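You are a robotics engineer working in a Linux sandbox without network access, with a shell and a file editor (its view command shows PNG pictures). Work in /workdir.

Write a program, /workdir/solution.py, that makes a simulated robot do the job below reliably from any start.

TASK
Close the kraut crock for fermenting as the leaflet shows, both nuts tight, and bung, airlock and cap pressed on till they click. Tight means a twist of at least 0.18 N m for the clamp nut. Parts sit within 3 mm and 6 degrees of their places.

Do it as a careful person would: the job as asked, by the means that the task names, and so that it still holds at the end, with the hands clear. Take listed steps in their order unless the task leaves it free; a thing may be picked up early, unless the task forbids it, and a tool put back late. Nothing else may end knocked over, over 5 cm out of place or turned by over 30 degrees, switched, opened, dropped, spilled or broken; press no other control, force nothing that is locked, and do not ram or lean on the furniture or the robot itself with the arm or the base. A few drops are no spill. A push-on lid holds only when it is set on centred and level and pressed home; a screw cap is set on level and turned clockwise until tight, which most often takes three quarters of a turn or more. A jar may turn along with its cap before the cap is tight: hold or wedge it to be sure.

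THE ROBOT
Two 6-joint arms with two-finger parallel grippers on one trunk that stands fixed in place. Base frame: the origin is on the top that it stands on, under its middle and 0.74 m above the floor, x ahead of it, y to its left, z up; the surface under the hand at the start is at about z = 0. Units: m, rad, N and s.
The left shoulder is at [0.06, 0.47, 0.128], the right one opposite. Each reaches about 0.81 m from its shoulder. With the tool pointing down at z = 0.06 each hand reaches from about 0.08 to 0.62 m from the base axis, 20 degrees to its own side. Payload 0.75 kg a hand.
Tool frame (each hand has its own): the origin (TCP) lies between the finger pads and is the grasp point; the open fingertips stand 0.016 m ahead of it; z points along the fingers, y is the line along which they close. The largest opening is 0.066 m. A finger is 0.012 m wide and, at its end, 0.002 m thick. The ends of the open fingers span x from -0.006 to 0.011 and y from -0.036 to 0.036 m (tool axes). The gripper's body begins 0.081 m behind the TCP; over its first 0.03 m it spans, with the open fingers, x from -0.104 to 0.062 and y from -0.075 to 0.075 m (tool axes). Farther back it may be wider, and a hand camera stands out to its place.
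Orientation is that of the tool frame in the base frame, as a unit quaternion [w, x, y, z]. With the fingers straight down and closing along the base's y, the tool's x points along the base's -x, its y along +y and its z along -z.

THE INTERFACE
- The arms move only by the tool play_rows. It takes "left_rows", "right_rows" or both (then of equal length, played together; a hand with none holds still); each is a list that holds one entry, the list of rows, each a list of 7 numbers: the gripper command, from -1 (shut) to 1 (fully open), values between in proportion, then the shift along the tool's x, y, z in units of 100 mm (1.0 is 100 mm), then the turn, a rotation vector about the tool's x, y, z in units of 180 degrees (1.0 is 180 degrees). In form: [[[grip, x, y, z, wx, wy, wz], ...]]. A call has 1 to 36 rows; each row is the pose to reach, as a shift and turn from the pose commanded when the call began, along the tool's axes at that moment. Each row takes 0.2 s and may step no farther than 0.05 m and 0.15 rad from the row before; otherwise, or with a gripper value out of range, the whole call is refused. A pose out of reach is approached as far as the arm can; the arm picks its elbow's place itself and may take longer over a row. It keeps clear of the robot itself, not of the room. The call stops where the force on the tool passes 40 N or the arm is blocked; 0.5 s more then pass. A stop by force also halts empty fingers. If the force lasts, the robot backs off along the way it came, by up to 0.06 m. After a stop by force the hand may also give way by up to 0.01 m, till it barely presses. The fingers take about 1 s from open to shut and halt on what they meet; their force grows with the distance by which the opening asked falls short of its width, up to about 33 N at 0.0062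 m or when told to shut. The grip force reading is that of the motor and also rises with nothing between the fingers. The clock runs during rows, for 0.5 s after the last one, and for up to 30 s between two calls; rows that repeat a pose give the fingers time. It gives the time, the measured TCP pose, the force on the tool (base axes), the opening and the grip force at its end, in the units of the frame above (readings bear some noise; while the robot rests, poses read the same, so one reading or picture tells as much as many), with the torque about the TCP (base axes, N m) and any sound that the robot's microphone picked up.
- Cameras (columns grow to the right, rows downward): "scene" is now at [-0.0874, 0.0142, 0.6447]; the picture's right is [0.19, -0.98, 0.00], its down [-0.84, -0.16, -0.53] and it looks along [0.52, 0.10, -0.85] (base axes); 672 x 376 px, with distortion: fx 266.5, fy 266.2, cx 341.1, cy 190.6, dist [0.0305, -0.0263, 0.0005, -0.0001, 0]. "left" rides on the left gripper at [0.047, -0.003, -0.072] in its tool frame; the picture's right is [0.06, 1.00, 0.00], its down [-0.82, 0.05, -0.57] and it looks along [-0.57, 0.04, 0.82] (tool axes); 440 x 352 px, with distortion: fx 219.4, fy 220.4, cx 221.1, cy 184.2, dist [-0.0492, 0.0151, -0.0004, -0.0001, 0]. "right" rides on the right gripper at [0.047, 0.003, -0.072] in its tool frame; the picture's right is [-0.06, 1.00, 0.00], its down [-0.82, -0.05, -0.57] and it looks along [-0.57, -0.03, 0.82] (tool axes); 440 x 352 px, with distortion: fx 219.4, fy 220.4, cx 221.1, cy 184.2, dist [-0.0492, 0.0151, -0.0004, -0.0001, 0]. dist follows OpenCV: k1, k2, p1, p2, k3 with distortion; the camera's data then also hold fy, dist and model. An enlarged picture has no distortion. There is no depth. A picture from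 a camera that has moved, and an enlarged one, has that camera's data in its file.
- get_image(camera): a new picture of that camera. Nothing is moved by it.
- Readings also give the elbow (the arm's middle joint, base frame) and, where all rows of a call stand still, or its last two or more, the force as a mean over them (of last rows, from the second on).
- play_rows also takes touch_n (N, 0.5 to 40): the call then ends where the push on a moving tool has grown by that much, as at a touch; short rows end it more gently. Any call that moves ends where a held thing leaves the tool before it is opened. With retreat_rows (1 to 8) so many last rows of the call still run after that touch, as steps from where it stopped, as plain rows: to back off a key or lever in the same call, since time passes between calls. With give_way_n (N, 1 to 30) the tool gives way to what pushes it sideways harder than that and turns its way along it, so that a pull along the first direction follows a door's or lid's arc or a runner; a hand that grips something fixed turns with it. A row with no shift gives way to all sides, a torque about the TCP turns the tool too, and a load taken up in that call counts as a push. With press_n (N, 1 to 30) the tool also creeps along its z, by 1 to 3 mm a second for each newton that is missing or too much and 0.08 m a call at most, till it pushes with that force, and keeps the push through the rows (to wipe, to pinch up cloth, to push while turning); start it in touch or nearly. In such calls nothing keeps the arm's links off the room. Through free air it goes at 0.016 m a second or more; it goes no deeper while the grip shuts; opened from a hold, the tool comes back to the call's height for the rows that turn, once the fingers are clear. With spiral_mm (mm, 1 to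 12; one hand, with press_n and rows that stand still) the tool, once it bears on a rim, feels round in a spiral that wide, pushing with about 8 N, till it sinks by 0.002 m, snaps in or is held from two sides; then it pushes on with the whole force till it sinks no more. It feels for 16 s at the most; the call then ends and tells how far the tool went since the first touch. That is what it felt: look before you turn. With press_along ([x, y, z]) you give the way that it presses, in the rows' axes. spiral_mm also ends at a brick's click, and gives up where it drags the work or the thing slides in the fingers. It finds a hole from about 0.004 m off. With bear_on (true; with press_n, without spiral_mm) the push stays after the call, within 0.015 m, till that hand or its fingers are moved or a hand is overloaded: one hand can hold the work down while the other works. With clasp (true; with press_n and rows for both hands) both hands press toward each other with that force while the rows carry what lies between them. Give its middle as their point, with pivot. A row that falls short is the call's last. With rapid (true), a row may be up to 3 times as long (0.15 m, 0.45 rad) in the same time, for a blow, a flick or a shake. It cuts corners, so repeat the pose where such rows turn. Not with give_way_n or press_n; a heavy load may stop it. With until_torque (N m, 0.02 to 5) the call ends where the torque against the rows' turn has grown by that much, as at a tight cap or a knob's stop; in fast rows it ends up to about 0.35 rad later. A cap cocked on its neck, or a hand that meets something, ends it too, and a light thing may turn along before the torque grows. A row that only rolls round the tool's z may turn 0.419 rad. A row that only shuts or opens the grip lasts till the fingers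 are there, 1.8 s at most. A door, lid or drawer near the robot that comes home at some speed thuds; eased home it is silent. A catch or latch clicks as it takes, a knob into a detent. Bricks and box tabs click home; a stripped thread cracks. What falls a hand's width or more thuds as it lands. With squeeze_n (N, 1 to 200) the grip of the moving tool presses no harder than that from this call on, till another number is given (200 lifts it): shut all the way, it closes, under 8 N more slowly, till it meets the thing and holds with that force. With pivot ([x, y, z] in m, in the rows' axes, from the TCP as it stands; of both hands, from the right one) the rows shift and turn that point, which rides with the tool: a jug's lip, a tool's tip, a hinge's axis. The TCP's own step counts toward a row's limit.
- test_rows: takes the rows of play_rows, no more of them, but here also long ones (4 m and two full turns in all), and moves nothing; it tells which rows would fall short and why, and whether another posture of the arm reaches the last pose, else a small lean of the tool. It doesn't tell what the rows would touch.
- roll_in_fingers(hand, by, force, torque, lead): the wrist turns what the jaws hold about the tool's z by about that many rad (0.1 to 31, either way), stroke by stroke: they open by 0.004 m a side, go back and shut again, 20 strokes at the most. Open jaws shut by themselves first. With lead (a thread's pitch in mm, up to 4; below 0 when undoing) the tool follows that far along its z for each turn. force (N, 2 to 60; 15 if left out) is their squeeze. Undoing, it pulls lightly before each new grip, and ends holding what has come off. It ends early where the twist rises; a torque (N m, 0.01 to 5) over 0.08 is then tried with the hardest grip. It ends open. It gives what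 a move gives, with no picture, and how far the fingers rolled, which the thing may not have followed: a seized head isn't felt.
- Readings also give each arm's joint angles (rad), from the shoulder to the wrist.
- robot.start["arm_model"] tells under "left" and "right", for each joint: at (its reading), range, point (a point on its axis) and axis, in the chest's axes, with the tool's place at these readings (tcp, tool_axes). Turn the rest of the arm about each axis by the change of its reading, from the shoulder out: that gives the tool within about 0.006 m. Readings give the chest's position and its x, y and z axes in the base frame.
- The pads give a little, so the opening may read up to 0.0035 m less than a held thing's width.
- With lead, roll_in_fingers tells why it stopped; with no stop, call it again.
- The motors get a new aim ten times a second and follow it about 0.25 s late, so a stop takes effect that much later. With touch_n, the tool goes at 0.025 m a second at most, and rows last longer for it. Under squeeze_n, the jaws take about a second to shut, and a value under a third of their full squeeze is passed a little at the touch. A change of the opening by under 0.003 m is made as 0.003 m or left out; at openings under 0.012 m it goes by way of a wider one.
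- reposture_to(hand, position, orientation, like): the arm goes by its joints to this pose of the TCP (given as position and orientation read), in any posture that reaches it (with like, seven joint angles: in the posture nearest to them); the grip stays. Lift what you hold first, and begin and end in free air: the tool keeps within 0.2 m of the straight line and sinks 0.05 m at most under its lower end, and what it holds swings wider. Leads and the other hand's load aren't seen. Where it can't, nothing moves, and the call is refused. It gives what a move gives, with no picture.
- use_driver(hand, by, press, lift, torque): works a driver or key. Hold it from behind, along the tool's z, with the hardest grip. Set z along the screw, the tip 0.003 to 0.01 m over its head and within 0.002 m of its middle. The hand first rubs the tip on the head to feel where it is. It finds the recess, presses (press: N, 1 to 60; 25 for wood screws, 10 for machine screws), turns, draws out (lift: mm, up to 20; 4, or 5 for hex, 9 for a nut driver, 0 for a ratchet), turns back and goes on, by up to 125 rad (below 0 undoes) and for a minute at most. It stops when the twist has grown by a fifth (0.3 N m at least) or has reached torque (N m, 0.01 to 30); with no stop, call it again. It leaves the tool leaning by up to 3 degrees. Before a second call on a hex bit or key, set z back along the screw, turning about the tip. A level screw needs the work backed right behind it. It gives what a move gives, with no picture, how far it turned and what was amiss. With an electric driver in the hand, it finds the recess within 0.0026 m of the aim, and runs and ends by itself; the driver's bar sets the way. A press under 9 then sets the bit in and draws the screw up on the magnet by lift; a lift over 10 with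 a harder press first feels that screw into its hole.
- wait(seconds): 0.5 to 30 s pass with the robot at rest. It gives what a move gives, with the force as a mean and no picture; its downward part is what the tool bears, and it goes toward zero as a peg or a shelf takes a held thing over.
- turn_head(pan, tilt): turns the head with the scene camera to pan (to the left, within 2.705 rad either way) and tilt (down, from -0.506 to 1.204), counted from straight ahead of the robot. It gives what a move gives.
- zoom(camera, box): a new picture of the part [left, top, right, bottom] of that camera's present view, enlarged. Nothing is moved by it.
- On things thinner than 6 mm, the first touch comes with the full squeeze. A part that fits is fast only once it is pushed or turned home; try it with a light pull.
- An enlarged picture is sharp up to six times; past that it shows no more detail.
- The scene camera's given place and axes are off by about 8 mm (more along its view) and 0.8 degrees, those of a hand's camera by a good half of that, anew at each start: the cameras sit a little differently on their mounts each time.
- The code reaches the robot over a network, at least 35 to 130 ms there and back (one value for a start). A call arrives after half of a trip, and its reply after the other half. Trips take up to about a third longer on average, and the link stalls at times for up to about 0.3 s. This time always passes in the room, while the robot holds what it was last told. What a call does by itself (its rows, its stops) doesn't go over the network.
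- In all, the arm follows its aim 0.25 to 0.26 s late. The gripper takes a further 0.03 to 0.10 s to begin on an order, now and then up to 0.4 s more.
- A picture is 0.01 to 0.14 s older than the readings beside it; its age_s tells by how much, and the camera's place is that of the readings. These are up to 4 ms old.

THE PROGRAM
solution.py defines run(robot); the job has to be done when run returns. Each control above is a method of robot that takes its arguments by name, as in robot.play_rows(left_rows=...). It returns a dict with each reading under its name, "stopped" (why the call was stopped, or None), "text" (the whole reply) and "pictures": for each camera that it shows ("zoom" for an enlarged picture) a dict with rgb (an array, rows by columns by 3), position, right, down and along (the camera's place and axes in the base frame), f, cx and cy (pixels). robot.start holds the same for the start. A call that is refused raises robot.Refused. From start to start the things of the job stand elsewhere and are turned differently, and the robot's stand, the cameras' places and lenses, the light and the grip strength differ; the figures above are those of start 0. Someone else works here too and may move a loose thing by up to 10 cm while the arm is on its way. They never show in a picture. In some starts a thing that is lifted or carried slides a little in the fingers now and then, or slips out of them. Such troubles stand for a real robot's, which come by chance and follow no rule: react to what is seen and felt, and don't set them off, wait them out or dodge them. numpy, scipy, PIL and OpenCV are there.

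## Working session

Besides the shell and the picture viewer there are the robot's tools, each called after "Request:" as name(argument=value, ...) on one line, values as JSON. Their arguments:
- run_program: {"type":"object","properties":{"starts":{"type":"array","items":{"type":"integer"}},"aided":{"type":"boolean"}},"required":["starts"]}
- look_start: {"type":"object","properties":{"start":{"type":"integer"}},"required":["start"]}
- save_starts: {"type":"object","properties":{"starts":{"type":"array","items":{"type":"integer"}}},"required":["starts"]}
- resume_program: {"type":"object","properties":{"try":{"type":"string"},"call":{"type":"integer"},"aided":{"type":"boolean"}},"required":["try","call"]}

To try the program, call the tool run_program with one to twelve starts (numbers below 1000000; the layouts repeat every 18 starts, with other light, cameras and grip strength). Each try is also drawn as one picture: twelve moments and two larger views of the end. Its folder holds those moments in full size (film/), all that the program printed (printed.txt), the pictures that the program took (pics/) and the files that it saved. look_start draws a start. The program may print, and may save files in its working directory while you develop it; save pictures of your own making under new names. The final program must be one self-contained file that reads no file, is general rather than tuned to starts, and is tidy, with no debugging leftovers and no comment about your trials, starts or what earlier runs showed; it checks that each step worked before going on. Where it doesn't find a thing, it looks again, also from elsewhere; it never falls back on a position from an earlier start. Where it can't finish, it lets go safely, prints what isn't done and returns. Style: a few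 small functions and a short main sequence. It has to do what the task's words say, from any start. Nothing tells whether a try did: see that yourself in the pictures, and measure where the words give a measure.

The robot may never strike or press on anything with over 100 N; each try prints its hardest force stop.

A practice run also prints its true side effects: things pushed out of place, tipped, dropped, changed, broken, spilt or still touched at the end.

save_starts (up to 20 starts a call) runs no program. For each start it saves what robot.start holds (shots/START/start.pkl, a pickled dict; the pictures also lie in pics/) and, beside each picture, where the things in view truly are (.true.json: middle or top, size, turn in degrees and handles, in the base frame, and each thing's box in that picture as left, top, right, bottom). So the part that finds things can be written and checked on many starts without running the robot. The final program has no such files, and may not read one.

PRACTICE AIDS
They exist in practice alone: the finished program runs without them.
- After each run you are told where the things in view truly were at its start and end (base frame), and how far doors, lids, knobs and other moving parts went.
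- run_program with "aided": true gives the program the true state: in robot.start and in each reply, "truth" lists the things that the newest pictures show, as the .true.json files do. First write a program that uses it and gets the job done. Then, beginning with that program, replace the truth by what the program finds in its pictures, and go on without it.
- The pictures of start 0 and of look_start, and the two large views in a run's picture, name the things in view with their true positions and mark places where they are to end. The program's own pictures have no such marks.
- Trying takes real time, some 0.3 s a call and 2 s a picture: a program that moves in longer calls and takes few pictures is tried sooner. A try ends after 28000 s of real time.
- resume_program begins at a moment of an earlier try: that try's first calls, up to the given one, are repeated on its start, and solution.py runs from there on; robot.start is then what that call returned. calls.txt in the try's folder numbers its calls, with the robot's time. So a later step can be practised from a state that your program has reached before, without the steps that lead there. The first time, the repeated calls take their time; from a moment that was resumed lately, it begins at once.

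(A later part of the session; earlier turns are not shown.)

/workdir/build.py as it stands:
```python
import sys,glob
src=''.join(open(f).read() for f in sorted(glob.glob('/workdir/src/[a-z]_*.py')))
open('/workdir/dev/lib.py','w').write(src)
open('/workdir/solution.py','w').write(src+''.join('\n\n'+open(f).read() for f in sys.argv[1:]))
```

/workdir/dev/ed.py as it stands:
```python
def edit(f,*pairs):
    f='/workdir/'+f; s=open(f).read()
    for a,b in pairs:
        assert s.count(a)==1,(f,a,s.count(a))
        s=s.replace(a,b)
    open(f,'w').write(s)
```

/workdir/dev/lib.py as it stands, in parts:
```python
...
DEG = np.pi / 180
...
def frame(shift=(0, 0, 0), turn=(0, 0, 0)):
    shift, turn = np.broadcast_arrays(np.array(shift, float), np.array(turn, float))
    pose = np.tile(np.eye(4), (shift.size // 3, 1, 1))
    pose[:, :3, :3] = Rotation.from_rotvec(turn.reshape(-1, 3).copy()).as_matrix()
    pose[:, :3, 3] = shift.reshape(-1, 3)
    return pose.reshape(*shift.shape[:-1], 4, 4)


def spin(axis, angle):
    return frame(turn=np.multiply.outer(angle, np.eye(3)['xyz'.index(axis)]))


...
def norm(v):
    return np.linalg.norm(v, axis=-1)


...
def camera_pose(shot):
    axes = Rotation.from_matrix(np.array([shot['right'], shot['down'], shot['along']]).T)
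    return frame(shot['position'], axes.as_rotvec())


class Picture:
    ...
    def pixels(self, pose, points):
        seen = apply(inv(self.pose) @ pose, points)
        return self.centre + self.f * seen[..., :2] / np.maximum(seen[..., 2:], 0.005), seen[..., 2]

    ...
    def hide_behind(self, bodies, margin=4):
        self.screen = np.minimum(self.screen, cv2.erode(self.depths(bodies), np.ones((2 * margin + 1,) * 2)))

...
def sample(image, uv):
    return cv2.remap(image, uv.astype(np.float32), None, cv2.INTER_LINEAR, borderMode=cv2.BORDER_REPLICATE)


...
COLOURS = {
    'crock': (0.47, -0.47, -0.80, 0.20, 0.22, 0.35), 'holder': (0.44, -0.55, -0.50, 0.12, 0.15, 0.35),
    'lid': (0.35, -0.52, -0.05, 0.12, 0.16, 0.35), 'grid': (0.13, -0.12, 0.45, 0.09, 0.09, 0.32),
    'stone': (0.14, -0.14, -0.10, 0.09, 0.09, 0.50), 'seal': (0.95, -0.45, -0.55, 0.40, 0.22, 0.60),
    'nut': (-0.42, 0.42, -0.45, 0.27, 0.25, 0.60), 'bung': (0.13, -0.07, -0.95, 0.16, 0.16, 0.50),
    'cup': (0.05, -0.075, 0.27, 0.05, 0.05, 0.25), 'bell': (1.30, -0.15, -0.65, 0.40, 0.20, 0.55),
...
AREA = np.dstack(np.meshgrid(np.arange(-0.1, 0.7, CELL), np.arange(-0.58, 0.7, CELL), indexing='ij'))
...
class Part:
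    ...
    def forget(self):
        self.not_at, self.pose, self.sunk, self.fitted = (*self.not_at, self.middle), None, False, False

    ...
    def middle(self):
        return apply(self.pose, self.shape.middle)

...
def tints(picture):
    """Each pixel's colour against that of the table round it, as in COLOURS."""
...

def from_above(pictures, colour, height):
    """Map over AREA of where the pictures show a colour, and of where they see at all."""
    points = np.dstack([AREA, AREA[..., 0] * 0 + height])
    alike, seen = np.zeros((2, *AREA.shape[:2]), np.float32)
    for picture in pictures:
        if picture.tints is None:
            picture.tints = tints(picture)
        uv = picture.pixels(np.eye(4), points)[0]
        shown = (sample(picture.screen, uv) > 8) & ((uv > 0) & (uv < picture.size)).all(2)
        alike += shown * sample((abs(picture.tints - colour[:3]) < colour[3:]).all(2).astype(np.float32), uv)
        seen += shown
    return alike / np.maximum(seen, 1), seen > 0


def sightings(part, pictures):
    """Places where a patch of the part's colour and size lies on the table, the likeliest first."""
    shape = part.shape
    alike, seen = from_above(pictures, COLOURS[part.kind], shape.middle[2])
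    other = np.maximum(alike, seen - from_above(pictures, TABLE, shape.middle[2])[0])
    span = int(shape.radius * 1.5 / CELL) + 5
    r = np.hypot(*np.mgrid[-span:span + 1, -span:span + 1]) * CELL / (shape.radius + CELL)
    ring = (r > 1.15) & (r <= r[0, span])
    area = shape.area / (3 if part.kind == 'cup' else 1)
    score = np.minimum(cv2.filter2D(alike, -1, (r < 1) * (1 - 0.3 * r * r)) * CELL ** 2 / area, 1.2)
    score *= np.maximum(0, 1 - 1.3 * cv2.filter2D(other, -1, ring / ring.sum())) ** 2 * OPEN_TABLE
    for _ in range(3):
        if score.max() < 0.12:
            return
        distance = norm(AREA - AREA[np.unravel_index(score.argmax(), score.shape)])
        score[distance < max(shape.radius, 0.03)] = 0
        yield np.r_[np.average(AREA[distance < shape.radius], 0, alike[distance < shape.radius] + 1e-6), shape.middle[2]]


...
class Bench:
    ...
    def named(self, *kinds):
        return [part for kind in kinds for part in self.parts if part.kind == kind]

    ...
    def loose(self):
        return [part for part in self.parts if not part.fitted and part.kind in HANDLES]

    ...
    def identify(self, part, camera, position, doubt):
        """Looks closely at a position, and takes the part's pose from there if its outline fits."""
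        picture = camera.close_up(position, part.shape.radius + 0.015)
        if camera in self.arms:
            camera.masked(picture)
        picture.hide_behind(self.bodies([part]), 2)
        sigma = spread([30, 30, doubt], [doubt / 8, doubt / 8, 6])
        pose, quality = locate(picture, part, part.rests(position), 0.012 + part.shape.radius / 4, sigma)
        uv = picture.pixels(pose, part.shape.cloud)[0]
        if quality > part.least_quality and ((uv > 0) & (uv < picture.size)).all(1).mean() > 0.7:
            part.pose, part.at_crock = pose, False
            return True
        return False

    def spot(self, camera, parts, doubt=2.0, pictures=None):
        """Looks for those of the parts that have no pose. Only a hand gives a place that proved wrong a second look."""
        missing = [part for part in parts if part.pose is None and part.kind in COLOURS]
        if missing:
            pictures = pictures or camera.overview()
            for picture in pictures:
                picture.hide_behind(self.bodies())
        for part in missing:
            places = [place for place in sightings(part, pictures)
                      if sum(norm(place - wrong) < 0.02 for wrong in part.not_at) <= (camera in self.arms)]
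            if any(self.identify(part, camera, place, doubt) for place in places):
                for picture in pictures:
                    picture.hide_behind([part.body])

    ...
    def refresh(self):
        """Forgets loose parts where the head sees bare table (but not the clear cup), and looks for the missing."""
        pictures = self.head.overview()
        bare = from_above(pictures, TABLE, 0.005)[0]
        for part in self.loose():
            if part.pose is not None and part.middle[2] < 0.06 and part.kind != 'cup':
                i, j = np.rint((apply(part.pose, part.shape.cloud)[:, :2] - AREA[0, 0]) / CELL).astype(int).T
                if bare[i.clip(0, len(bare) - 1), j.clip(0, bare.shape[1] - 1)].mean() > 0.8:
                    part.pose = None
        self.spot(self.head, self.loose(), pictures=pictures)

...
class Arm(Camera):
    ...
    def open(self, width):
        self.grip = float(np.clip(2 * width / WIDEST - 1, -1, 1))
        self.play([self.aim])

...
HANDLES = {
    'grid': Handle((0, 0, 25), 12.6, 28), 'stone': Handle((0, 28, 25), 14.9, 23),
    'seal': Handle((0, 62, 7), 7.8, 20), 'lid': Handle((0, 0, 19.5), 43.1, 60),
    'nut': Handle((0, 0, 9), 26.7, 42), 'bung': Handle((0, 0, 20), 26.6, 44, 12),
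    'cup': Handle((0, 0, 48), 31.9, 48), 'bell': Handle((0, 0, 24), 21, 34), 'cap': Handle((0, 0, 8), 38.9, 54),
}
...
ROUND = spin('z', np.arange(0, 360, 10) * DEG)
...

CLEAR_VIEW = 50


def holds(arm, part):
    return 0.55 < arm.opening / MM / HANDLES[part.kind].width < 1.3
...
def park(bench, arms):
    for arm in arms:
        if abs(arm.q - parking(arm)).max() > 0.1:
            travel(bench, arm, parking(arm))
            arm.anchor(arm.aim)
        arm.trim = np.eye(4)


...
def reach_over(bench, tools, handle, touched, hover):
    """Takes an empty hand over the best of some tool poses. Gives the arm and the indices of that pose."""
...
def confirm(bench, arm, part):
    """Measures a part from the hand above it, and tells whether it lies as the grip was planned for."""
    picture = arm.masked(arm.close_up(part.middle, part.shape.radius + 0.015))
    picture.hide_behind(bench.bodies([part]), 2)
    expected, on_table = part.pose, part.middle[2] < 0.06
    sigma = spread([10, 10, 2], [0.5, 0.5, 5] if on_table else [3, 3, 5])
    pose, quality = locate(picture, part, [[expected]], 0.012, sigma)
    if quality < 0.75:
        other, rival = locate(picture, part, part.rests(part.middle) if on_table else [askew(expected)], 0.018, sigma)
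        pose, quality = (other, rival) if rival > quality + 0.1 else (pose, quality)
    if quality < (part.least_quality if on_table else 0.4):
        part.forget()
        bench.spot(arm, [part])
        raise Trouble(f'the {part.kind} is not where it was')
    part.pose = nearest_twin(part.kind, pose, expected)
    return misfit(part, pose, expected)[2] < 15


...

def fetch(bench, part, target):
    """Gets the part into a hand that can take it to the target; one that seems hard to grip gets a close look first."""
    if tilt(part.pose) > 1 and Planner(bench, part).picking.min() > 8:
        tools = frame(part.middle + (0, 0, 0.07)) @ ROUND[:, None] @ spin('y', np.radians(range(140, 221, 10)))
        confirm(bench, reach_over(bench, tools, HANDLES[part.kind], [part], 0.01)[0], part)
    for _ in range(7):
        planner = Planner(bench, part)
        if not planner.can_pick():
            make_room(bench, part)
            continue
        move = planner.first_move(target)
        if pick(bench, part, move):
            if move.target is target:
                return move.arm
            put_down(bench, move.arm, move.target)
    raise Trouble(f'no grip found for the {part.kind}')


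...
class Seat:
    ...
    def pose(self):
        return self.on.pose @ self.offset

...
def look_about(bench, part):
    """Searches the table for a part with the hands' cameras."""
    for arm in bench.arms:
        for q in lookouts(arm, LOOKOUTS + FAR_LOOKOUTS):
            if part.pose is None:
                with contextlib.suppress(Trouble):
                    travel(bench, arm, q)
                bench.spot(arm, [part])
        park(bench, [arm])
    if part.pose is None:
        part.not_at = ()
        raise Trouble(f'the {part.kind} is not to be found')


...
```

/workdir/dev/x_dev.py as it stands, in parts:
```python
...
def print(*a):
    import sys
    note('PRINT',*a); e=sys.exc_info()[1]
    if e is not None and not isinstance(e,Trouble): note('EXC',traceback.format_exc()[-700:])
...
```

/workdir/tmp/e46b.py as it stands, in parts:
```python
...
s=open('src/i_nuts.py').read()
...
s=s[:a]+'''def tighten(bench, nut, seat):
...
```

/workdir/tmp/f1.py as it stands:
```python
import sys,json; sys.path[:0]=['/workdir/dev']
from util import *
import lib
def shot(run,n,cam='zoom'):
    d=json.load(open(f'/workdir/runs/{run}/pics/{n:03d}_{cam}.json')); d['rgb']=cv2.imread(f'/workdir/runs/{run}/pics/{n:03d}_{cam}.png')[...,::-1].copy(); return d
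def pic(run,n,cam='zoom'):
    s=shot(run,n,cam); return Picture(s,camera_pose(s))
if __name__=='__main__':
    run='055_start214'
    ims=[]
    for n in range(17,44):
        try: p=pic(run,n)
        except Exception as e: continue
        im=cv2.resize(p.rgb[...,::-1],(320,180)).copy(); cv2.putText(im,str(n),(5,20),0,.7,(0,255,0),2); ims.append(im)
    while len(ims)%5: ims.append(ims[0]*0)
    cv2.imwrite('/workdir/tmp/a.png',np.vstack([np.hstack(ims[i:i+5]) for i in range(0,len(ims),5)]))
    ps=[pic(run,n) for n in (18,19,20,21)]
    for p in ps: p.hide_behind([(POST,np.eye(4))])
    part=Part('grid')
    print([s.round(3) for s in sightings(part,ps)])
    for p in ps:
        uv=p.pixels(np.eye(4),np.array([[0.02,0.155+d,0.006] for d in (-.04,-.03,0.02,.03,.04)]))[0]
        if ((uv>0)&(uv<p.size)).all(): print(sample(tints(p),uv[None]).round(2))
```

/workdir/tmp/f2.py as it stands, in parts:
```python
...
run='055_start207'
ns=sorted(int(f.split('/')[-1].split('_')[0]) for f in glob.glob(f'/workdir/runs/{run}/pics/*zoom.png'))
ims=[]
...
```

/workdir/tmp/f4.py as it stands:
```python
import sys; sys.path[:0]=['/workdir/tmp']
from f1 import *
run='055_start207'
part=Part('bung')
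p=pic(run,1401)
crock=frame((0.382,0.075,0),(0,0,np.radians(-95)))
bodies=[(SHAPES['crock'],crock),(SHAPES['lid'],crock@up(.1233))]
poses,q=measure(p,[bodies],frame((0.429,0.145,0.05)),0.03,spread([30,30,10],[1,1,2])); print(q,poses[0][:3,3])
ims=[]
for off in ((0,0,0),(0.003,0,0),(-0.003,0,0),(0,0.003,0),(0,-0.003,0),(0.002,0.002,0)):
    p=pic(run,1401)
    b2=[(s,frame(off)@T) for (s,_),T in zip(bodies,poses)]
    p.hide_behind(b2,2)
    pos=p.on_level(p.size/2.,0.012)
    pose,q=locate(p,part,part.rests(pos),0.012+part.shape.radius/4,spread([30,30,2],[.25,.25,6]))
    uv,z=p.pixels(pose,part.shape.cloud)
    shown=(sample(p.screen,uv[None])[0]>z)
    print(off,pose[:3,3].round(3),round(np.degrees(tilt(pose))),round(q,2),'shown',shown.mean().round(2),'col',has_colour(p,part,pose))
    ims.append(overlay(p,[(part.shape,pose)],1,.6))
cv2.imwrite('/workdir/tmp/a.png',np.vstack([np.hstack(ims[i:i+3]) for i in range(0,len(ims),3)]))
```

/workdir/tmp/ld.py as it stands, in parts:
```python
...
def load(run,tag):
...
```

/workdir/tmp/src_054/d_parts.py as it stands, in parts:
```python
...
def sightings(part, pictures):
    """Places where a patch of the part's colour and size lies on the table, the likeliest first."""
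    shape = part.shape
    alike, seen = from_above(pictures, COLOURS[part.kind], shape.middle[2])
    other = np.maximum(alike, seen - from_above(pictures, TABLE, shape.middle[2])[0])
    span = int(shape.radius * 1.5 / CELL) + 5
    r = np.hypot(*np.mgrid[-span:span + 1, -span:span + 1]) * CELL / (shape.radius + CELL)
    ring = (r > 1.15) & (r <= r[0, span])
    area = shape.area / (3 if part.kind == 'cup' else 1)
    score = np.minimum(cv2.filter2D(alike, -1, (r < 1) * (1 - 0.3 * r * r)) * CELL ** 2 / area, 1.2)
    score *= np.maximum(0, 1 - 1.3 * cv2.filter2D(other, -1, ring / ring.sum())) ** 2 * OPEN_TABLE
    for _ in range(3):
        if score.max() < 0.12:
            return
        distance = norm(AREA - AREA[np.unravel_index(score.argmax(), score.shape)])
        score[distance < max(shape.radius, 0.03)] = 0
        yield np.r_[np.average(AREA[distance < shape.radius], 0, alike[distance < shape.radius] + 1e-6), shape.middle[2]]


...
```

```bash
cd /workdir && python3 - <<'E'
import sys; sys.path.insert(0,'dev')
from ed import edit
edit('src/d_parts.py',
('''def from_above(pictures, colour, height):
    """Map over AREA of where the pictures show a colour, and of where they see at all."""
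''','''def marked(picture, colour):
    """The pixels that have a colour; if that is None, those near any edge."""
    if colour is None:
        return norm(cv2.morphologyEx(picture.lab, cv2.MORPH_GRADIENT, np.ones((9, 9)))) > 14
    if picture.tints is None:
        picture.tints = tints(picture)
    return (abs(picture.tints - colour[:3]) < colour[3:]).all(2)


def from_above(pictures, colour, height):
    """Map over AREA of where the pictures are marked, and of where they see at all."""
'''),
('''        if picture.tints is None:
            picture.tints = tints(picture)
        uv =''','''        uv ='''),
('''sample((abs(picture.tints - colour[:3]) < colour[3:]).all(2).astype(np.float32), uv)''','''sample(marked(picture, colour).astype(np.float32), uv)'''),
('''def sightings(part, pictures):
    """Places where a patch of the part's colour and size lies on the table, the likeliest first."""
    shape = part.shape
    alike, seen = from_above(pictures, COLOURS[part.kind], shape.middle[2])
''','''def sightings(part, pictures, by_colour):
    """Places where a patch of the part's size, and if asked of its colour, lies on the table; the likeliest first."""
    shape = part.shape
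    alike, seen = from_above(pictures, COLOURS[part.kind] if by_colour else None, shape.middle[2])
'''),
('''takes the part's pose from there if its outline fits."""''','''takes the part's pose from there if enough of it shows and its outline fits."""'''),
('''        uv = picture.pixels(pose, part.shape.cloud)[0]
        if quality > part.least_quality and ((uv > 0) & (uv < picture.size)).all(1).mean() > 0.7:
''','''        uv, depth = picture.pixels(pose, part.shape.cloud)
        in_view, in_front = ((uv > 0) & (uv < picture.size)).all(1), sample(picture.screen, uv[None]) > depth
        if quality > part.least_quality and in_view.mean() > 0.7 and in_front.mean() > 0.2:
'''),
('''def spot(self, camera, parts, doubt=2.0, pictures=None):''','''def spot(self, camera, parts, doubt=2.0, pictures=None, by_colour=True):'''),
('''in sightings(part, pictures)
''','''in sightings(part, pictures, by_colour)
'''),
('''"""Forgets loose parts where the head sees bare table (but not the clear cup), and looks for the missing."""''',
 '''"""Forgets loose parts (but not the clear cup) where the head sees bare table and no outline; looks for the missing."""'''),
('''                if bare[i.clip(0, len(bare) - 1), j.clip(0, bare.shape[1] - 1)].mean() > 0.8:
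                    part.pose = None
''','''                seems_gone = bare[i.clip(0, len(bare) - 1), j.clip(0, bare.shape[1] - 1)].mean() > 0.8
                if seems_gone and not self.identify(part, self.head, part.middle, 2):
                    part.pose = None
'''))
edit('src/z_main.py',
('''    """Searches the table for a part with the hands' cameras."""''','''    """Searches the table for a part with the hands' cameras, and then from the head whatever its colour seems."""'''),
('''        park(bench, [arm])
    if part.pose is None:
''','''        park(bench, [arm])
    bench.spot(bench.head, [part], by_colour=False)
    if part.pose is None:
'''))
edit('src/g_handling.py',
('''CLEAR_VIEW = 50
''','''CLEAR_VIEW = 50
# The fit from which a part with faint edges counts as still lying where it was seen.
FAINT = {'cup': 0.33, 'bung': 0.4}
'''),
('''    if quality < (part.least_quality if on_table else 0.4):''','''    if quality < (FAINT.get(part.kind, part.least_quality) if on_table else 0.4):'''),
('''def fetch(bench, part, target):''','''def look_closely(bench, part):
    """Measures a part from a hand just over it. What no hand gets over was probably mistaken for the part."""
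    tools = frame(part.middle + (0, 0, 0.07)) @ ROUND[:, None] @ spin('y', np.radians(range(140, 221, 10)))
    try:
        arm = reach_over(bench, tools, HANDLES[part.kind], [part], 0.01)[0]
    except Trouble:
        part.forget()
        raise
    confirm(bench, arm, part)


def fetch(bench, part, target):'''),
('''        tools = frame(part.middle + (0, 0, 0.07)) @ ROUND[:, None] @ spin('y', np.radians(range(140, 221, 10)))
        confirm(bench, reach_over(bench, tools, HANDLES[part.kind], [part], 0.01)[0], part)
''','''        look_closely(bench, part)
'''))
E
python3 build.py && cat > tmp/f6.py <<'E'
import sys,re; sys.path[:0]=['/workdir/tmp']
from f1 import *
from ld import load
import lib
# colour-blind search, one part left out at a time, on the head's overview pictures
def overview(run):
    out=[]
    for f in sorted(glob.glob(f'/workdir/runs/{run}/pics/0[0-4]?_zoom.json')):
        d=json.load(open(f))
        if d['position'][2]>.55 and 430<d['f']<640: out.append(int(f.split('/')[-1][:3]))
    return out[:4]
for run in sys.argv[1:]:
    if run=='214':
        run='055_start214'; b=load('054_start196','ready'); corr=np.eye(4)
        T={'crock':(.379,-.094,-97),'grid':(.02,.155,22),'seal':(.207,.346,0),'lid':(.308,-.35,-84),'bell':(.027,-.227,0),'bung':(.135,-.254,0),'cup':(.148,.004,100),'cap':(.179,-.395,0),'holder':(.185,-.22,-90)}
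        for p in b.parts:
            if p.kind in T:
                x,y,a=T[p.kind]; p.pose=frame((x,y,0),(0,0,a*DEG))
                if p.kind=='cup': p.pose=p.pose@frame([0,0,.0163],[0,np.pi/2,0])@frame([0,0,-.0295])
        for p,(x,y,a) in zip(b.named('stone'),[(.297,.088,149),(.403,.272,161)]): p.pose=frame((x,y,0),(0,0,a*DEG))@frame([0,-.0295,0])
        for p,(x,y) in zip(b.named('nut'),[(.389,.114),(.137,-.105)]): p.pose=frame((x,y,0))
    else:
        b=load(run,'ready'); corr=b.head.correction
    ns=overview(run); res=[]
    shots=[shot(run,n) for n in ns]; base=[Picture(s,corr@camera_pose(s)) for s in shots]
    for part in b.loose():
        if part.pose is None: continue
        ps=[copy.copy(p) for p in base]
        for p in ps: p.hide_behind(b.bodies([part]))
        r=[]
        for bc in (True,False):
            d=[norm(s[:2]-part.middle[:2]) for s in sightings(part,ps,bc)]
            r.append('%d/%d:%.0f'%(np.argmin(d)+1,len(d),min(d)*1e3) if d else '-')
        res.append(part.kind+' '+' '.join(r))
    print(run[-3:],' | '.join(res),flush=True)
E
time python3 tmp/f6.py 214 054_start192 054_start196 054_start199 054_start201; python3 tmp/f4.py | tail -6
```

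```text
214 lid 1/3:15 1/3:12 | grid 1/1:24 1/3:6 | seal 1/3:7 1/3:8 | stone 1/3:6 1/3:5 | stone 1/3:8 1/3:3 | cap 2/3:3 3/3:15 | bell 3/3:6 2/3:16 | nut 1/1:12 1/3:500 | nut 1/1:11 3/3:11 | bung 1/3:11 1/3:8 | cup 1/3:3 3/3:126
192 lid 1/3:5 1/3:5 | grid 1/3:5 1/3:7 | seal 1/3:5 2/3:4 | stone 1/3:4 1/3:12 | stone 1/3:4 1/3:12 | cap 1/2:2 1/3:3 | bell 1/2:1 1/3:4 | nut 1/1:3 3/3:2 | nut 1/1:1 1/3:2 | bung 1/3:2 1/3:4 | cup 3/3:5 1/3:8
196 lid 1/3:5 1/3:9 | grid - 1/3:2 | seal 1/3:4 1/3:7 | stone 1/3:5 1/3:7 | stone 1/3:4 1/3:2 | cap 1/3:0 2/3:4 | bell 1/3:1 1/3:5 | nut 1/1:2 1/3:342 | nut 1/1:2 2/3:1 | bung 1/3:1 1/3:3 | cup 3/3:7 1/3:4
199 lid 1/3:5 1/3:5 | grid 1/3:9 1/3:8 | seal 1/3:5 1/3:2 | stone 1/3:8 2/3:9 | stone 1/3:5 2/3:11 | cap 1/1:0 2/3:2 | bell 1/3:0 1/3:273 | nut 1/1:2 2/3:4 | bung 1/3:4 2/3:3 | cup 3/3:7 3/3:17
201 lid 1/3:4 1/3:6 | grid 1/3:7 1/3:7 | seal 1/3:4 2/3:9 | stone 1/3:4 1/3:9 | stone 1/3:614 3/3:560 | cap 1/2:0 2/3:4 | bell 1/3:1 1/3:2 | nut 1/1:2 3/3:3 | nut 1/1:3 1/3:7 | bung 1/3:3 1/3:5 | cup 2/3:9 1/3:6
(0, 0, 0) [0.43  0.146 0.013] 90 0.19 shown 0.37 col True
(0.003, 0, 0) [0.429 0.145 0.   ] 0 0.0 shown 0.77 col True
(-0.003, 0, 0) [0.413 0.113 0.013] 90 0.74 shown 0.09 col True
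(0, 0.003, 0) [0.429 0.145 0.   ] 0 0.0 shown 0.71 col True
(0, -0.003, 0) [0.402 0.122 0.013] 90 0.38 shown 0.25 col True
(0.002, 0.002, 0) [0.429 0.145 0.   ] 0 0.0 shown 0.73 col True
real	0m36.743s
user	0m33.072s
sys	0m2.339s
```

```bash
cd /workdir && python3 - <<'E'
import sys; sys.path.insert(0,'dev')
from ed import edit
edit('src/d_parts.py',('''    for _ in range(3):
        if score.max() < 0.12:''','''    for _ in range(3 if by_colour else 8):
        if score.max() < 0.12:'''))
E
python3 build.py; sed -n 75,115p src/b_shapes.py; for d in runs/054_* runs/049_*; do echo -n "$d "; grep "sight bell" $d/notes.txt | tail -1 | cut -c1-170; done
```

```text
STUD = 80
SHAPES = {
    'crock': Shape(
        lathe([(49, 0), (59, 5.5), (63.5, 18), (64.5, 98), (65.8, 106), (67.8, 110), (67.8, 113), (67.2, 114.4), (65.7, 115),
               (57.6, 115), (56.8, 115.8), (56.8, 119.1), (56.1, 119.8), (54.7, 119.8), (54, 119.1), (54, 73.5), (0, 73.5)]),
        block(60, 92.7, 13.7, 102, 113.6), block(-92.7, -60, 13.7, 102, 113.6),
        *[lathe([(2.9, 113.6), (2.9, 148.1), (2.3, 148.7), (0, 148.7)], (x, 0)) for x in (STUD, -STUD)]),
    'holder': Shape(block(-60, 60, 25, 0, 23.3), bore(10.6, 23.3, -30), bore(5.6, 23.3, 30)),
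    'leaflet': Shape(loft(*[[(x, -98, 4), (x, 53, 4), (x, 53, 265)] for x in (-210, 210)], step=10)),
    'grid': Shape(lathe([(0, 0), (51, 0), (51, 3.8), (7, 3.8), (7, 36), (6.4, 37.4), (5, 38), (0, 38)])),
    'stone': Shape(loft(*[at_height(arc(50 - bevel, 9.15 + bevel, 15), z) for bevel, z in ((0.9, 0), (0, 0.9), (0, 14.25), (0.75, 15))]),
                   lathe([(7.75, 15), (7.75, 27.9), (7, 29.7), (5.15, 30.5), (0, 30.5)], (0, 28.15))),
    'seal': Shape(lathe([(57.8, 4), (57.8, 0.7), (58.5, 0), (65.9, 0), (66.6, 0.7), (66.6, 7.2), (65.9, 7.9), (58.5, 7.9),
                         (57.8, 7.2), (57.8, 4)])),
    'lid': Shape(loft(*[at_height([(94, 17), *arc(69, 17), (-94, 17), (-94, -17), *-arc(69, 17), (94, -17)], z) for z in (0, 11.4)]),
                 lathe([(21.8, 11.4), (21.8, 25), (10, 25), (10, 11.4)]), bore(3.7, 11.4, STUD), bore(3.7, 11.4, -STUD)),
    'nut': Shape(lathe([(3.1, 5), (3.1, 0), (7, 0), (7, 4), (13.4, 4), (14, 4.6), (14, 14.4), (13.4, 15), (3.1, 15), (3.1, 10)])),
    'bung': Shape(lathe([(0, 0), (8.6, 0), (9.5, 12.2), (15, 12.2), (15, 22.4), (14.2, 23.2), (4.7, 23.2), (4.7, 18)])),
    'cup': Shape(lathe([(0, 0), (4, 0), (4.95, 2), (4.95, 19.2), (15.5, 19.2), (16.5, 20.2), (16.5, 59), (13.7, 59),
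                        (13.7, 21), (4.95, 21), (4.95, 51), (2.9, 51), (2.9, 47)]),
                 lathe([(16.4, 36.95), (16.55, 36.95), (16.55, 38.45), (16.4, 38.45)])),
    'bell': Shape(lathe([(0, 0), (10.75, 0), (10.75, 28.2), (9.75, 29.2), (0, 29.2)])),
    'cap': Shape(lathe([(0, 0), (19.85, 0), (19.85, 10.3), (18.85, 11.3), (0, 11.3)])),
}

# Deep in the crock, a stone's round edge can't be told from the foot of the wall; the top of its flat face shows well.
SUNK_STONE = SHAPES['stone'].edges_within(46)
SUNK_STONE.sharp |= np.isclose(SUNK_STONE.points[:, 2], 14.25 * MM)
DRUM = Shape(lathe([(0, -150), (71, -150), (71, -8), (0, -8)]))
ARM_BASE = Shape(lathe([(0, 0), (106, 0), (106, 12), (72, 12), (72, 100), (50, 160), (0, 160)]))
POST = Shape(lathe([(0, 0), (45, 0), (45, 10), (0, 10)]), loft(oblong(-25, 25, -25, 25, 0), oblong(-90, -45, -22, 22, 480), step=9))
HAND = Shape(block(-30, 30, 75, -110, -70, 16), block(36, 62, 16, -110, -63, 12), block(-115, -30, 28, -135, -82, 16),
             block(-40, 40, 40, -240, -110, 22))


def finger(back):
    """The finger on the +y side, from its tip to `back` along the tool's z."""
    tip = np.array([(-1.75, 0, 16), (8.16, 0, 16), (8.16, 1.6, 16), (-1.75, 1.6, 16)])
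    knuckle = np.array([(-11, 1.6, -20), (14, 1.6, -20), (15.5, 17, -20), (-6, 12, -20)])
    skin = loft(tip + (knuckle - tip) * (16 - back) / 36, tip, step=2 if back > -30 else 8)
runs/054_start192 [1480]  sight bell l 0.86 0.87 own 1.00/1.00 [ -2.2   0.8 183.3] mis [ 1.5 -0.2  0.1] trim [-1.4 -0.3 -0.1]
runs/054_start193 [1509]  sight bell l 0.88 0.86 own 1.00/0.92 [ -2.1  -1.4 183.1] mis [ 1.7 -0.1  0.4] trim [-0.9 -0.  -0.2]
runs/054_start194 [1894]  sight bell r 0.82 0.8 own 1.00/1.00 [  0.7  -0.2 183.3] mis [ 0.2 -0.2  0.2] trim [-0.7  0.4  0.5]
runs/054_start195 [1789]  sight bell r 0.79 0.87 own 1.00/1.00 [  2.2  -0.6 183.1] mis [ 1.3 -0.   0.2] trim [-1.1  0.6 -0.6]
runs/054_start196 [1723]  sight bell r 0.85 0.87 own 1.00/1.00 [  0.8  -1.6 183.2] mis [ 1.1 -0.1  0.4] trim [-0.8  0.3 -0. ]
runs/054_start197 [1300]  sight bell r 0.86 0.86 own 1.00/1.00 [  1.3   0.2 183.4] mis [0.4 0.  0.6] trim [-0.5  1.   0.1]
runs/054_start198 [1481]  sight bell l 0.81 0.85 own 0.96/1.00 [ -1.5  -1.2 183.3] mis [1.1 0.2 0.1] trim [-0.5 -0.5 -0.5]
runs/054_start199 [1763]  sight bell l 0.84 0.84 own 1.00/0.95 [ -0.3  -0.1 183. ] mis [ 0.9 -0.2  0.7] trim [-0.3 -0.4 -0.3]
runs/054_start200 [1594]  sight bell l 0.86 0.87 own 1.00/1.00 [  0.6   0.1 183.2] mis [ 0.4 -0.1  0.3] trim [-0.7 -0.6  0.3]
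runs/054_start201 [1628]  sight bell l 0.83 0.89 own 1.00/1.00 [ -0.6  -0.3 183.1] mis [0.3 0.  0.3] trim [-0.7 -0.3 -0.2]
runs/054_start202 [1611]  sight bell l 0.84 0.87 own 1.00/1.00 [ -1.2   0.9 183.3] mis [ 0.9 -0.   0.4] trim [-0.9 -0.1  0.5]
runs/054_start203 [2296]  sight bell r 0.84 0.8 own 0.87/1.00 [  1.3  -0.4 183.4] mis [ 2.3 -0.1  0.8] trim [-0.   0.3 -0.6]
runs/049_start180 [1330]  sight bell l 0.87 0.86 own 1.00/1.00 [ -1.6  -1.9 183.1] mis [ 2.3 -0.1  0.2] trim [-0.3 -0.1  0.3]
runs/049_start181 [1708]  sight bell l 0.86 0.84 own 1.00/1.00 [ -2.   -1.2 183.1] mis [ 1.1 -0.2  0.3] trim [-0.7 -0.2 -0.2]
runs/049_start182 [1574]  sight bell l 0.86 0.86 own 1.00/1.00 [ -1.2  -0.6 183. ] mis [ 1.4 -0.1  0.6] trim [ 0.2 -0.6  1.2]
runs/049_start183 [1583]  sight bell l 0.78 0.85 own 1.00/1.00 [ -0.2   1.6 183.1] mis [ 2.5 -0.1  0.7] trim [-1.   0.1 -0.4]
runs/049_start184 [1611]  sight bell l 0.83 0.88 own 1.00/1.00 [ -0.8  -3.2 183.3] mis [2.6 0.  0.7] trim [-0.7  0.   0.4]
runs/049_start185 runs/049_start186 [1687]  sight bell l 0.85 0.82 own 1.00/1.00 [ -2.1  -1.9 183. ] mis [ 2.2 -0.2  0.4] trim [-0.5 -0.2 -0.5]
runs/049_start187 [1305]  sight bell l 0.85 0.86 own 1.00/1.00 [  1.7  -1.5 183.4] mis [ 1.7 -0.1  0.2] trim [-1.1 -0.6  0.7]
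runs/049_start188 [1793]  sight bell r 0.82 0.88 own 1.00/1.00 [  1.7  -0.2 183.3] mis [0.6 0.1 0.3] trim [-0.3  0.3  0. ]
runs/049_start189 [1502]  sight bell l 0.86 0.88 own 1.00/1.00 [ -2.3  -1.8 182.9] mis [ 2.2 -0.   0.2] trim [-0.3  0.2  0.3]
runs/049_start190 [1644]  sight bell l 0.83 0.87 own 1.00/1.00 [ -2.4  -0.  183.2] mis [ 1.5 -0.2  0.6] trim [-0.7 -0.6  0.3]
runs/049_start191 [1507]  sight bell l 0.84 0.88 own 1.00/1.00 [ -1.3  -0.4 183.2] mis [ 2.3 -0.1  0.3] trim [-0.8 -0.2 -0.1]
```

```bash
cd /workdir && cat > tmp/f7.py <<'E'
import sys; sys.path[:0]=['/workdir/tmp']
from f1 import *
ims=[]
for run in sys.argv[1:]:
    ns=sorted(int(f.split('/')[-1].split('_')[0]) for f in glob.glob(f'/workdir/runs/{run}/pics/*zoom.png'))[-70:]
    sel=[]
    for n in ns:
        s=shot(run,n); 
        if s['position'][2]<.5 and s['position'][2]>.2:
            r=s['rgb'].astype(int); red=((r[...,0]>2*r[...,1])&(r[...,0]>110)).sum(); ye=((r[...,0]>150)&(r[...,2]*3<r[...,1])).sum()
            if red>600 and ye<300: sel.append(n)
    print(run,sel)
    for n in sel[-4:]:
        im=cv2.resize(shot(run,n)['rgb'][...,::-1],(440,352)).copy(); cv2.putText(im,run[-3:]+' '+str(n),(5,20),0,.7,(0,255,0),2); ims.append(im)
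while len(ims)%4: ims.append(ims[0]*0)
cv2.imwrite('/workdir/tmp/a.png',np.vstack([np.hstack(ims[i:i+4]) for i in range(0,len(ims),4)]))
E
python3 tmp/f7.py 055_start204 055_start211
```

```text
055_start204 [1694, 1697, 1700, 1715]
055_start211 [1624, 1627, 1639]
```

View /workdir/tmp/a.png

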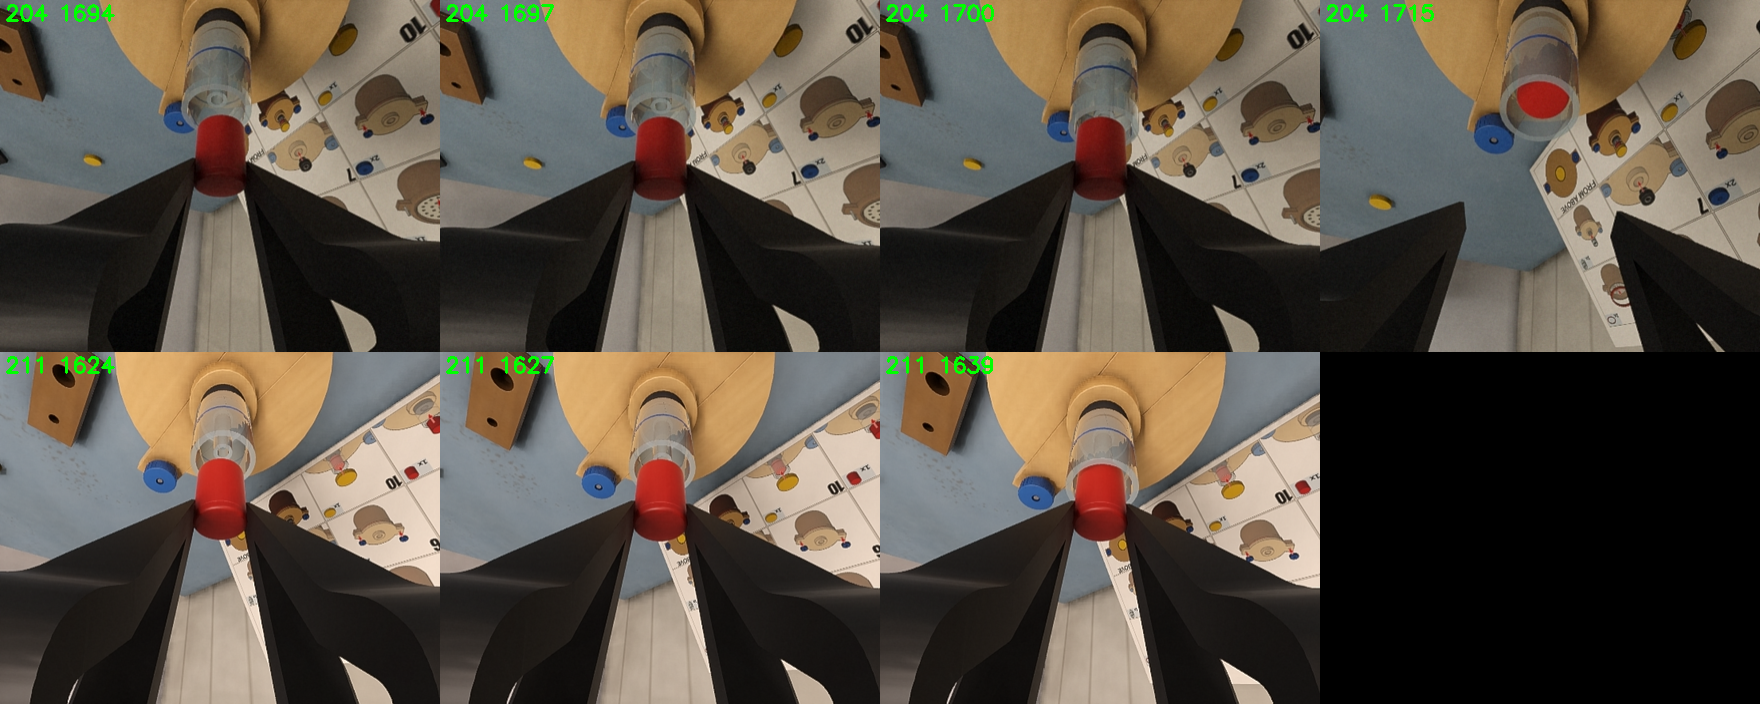

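```bash
cd /workdir && python3 build.py && python3 -m pyflakes solution.py 2>&1 | head; python3 -c "import solution" && cp solution.py tmp/solution_final_b.py && md5sum solution.py
```

```text
python3.13: No module named pyflakes
e1ce0fb6e5a205406bf03d0cd4c0b9d4  solution.py
```

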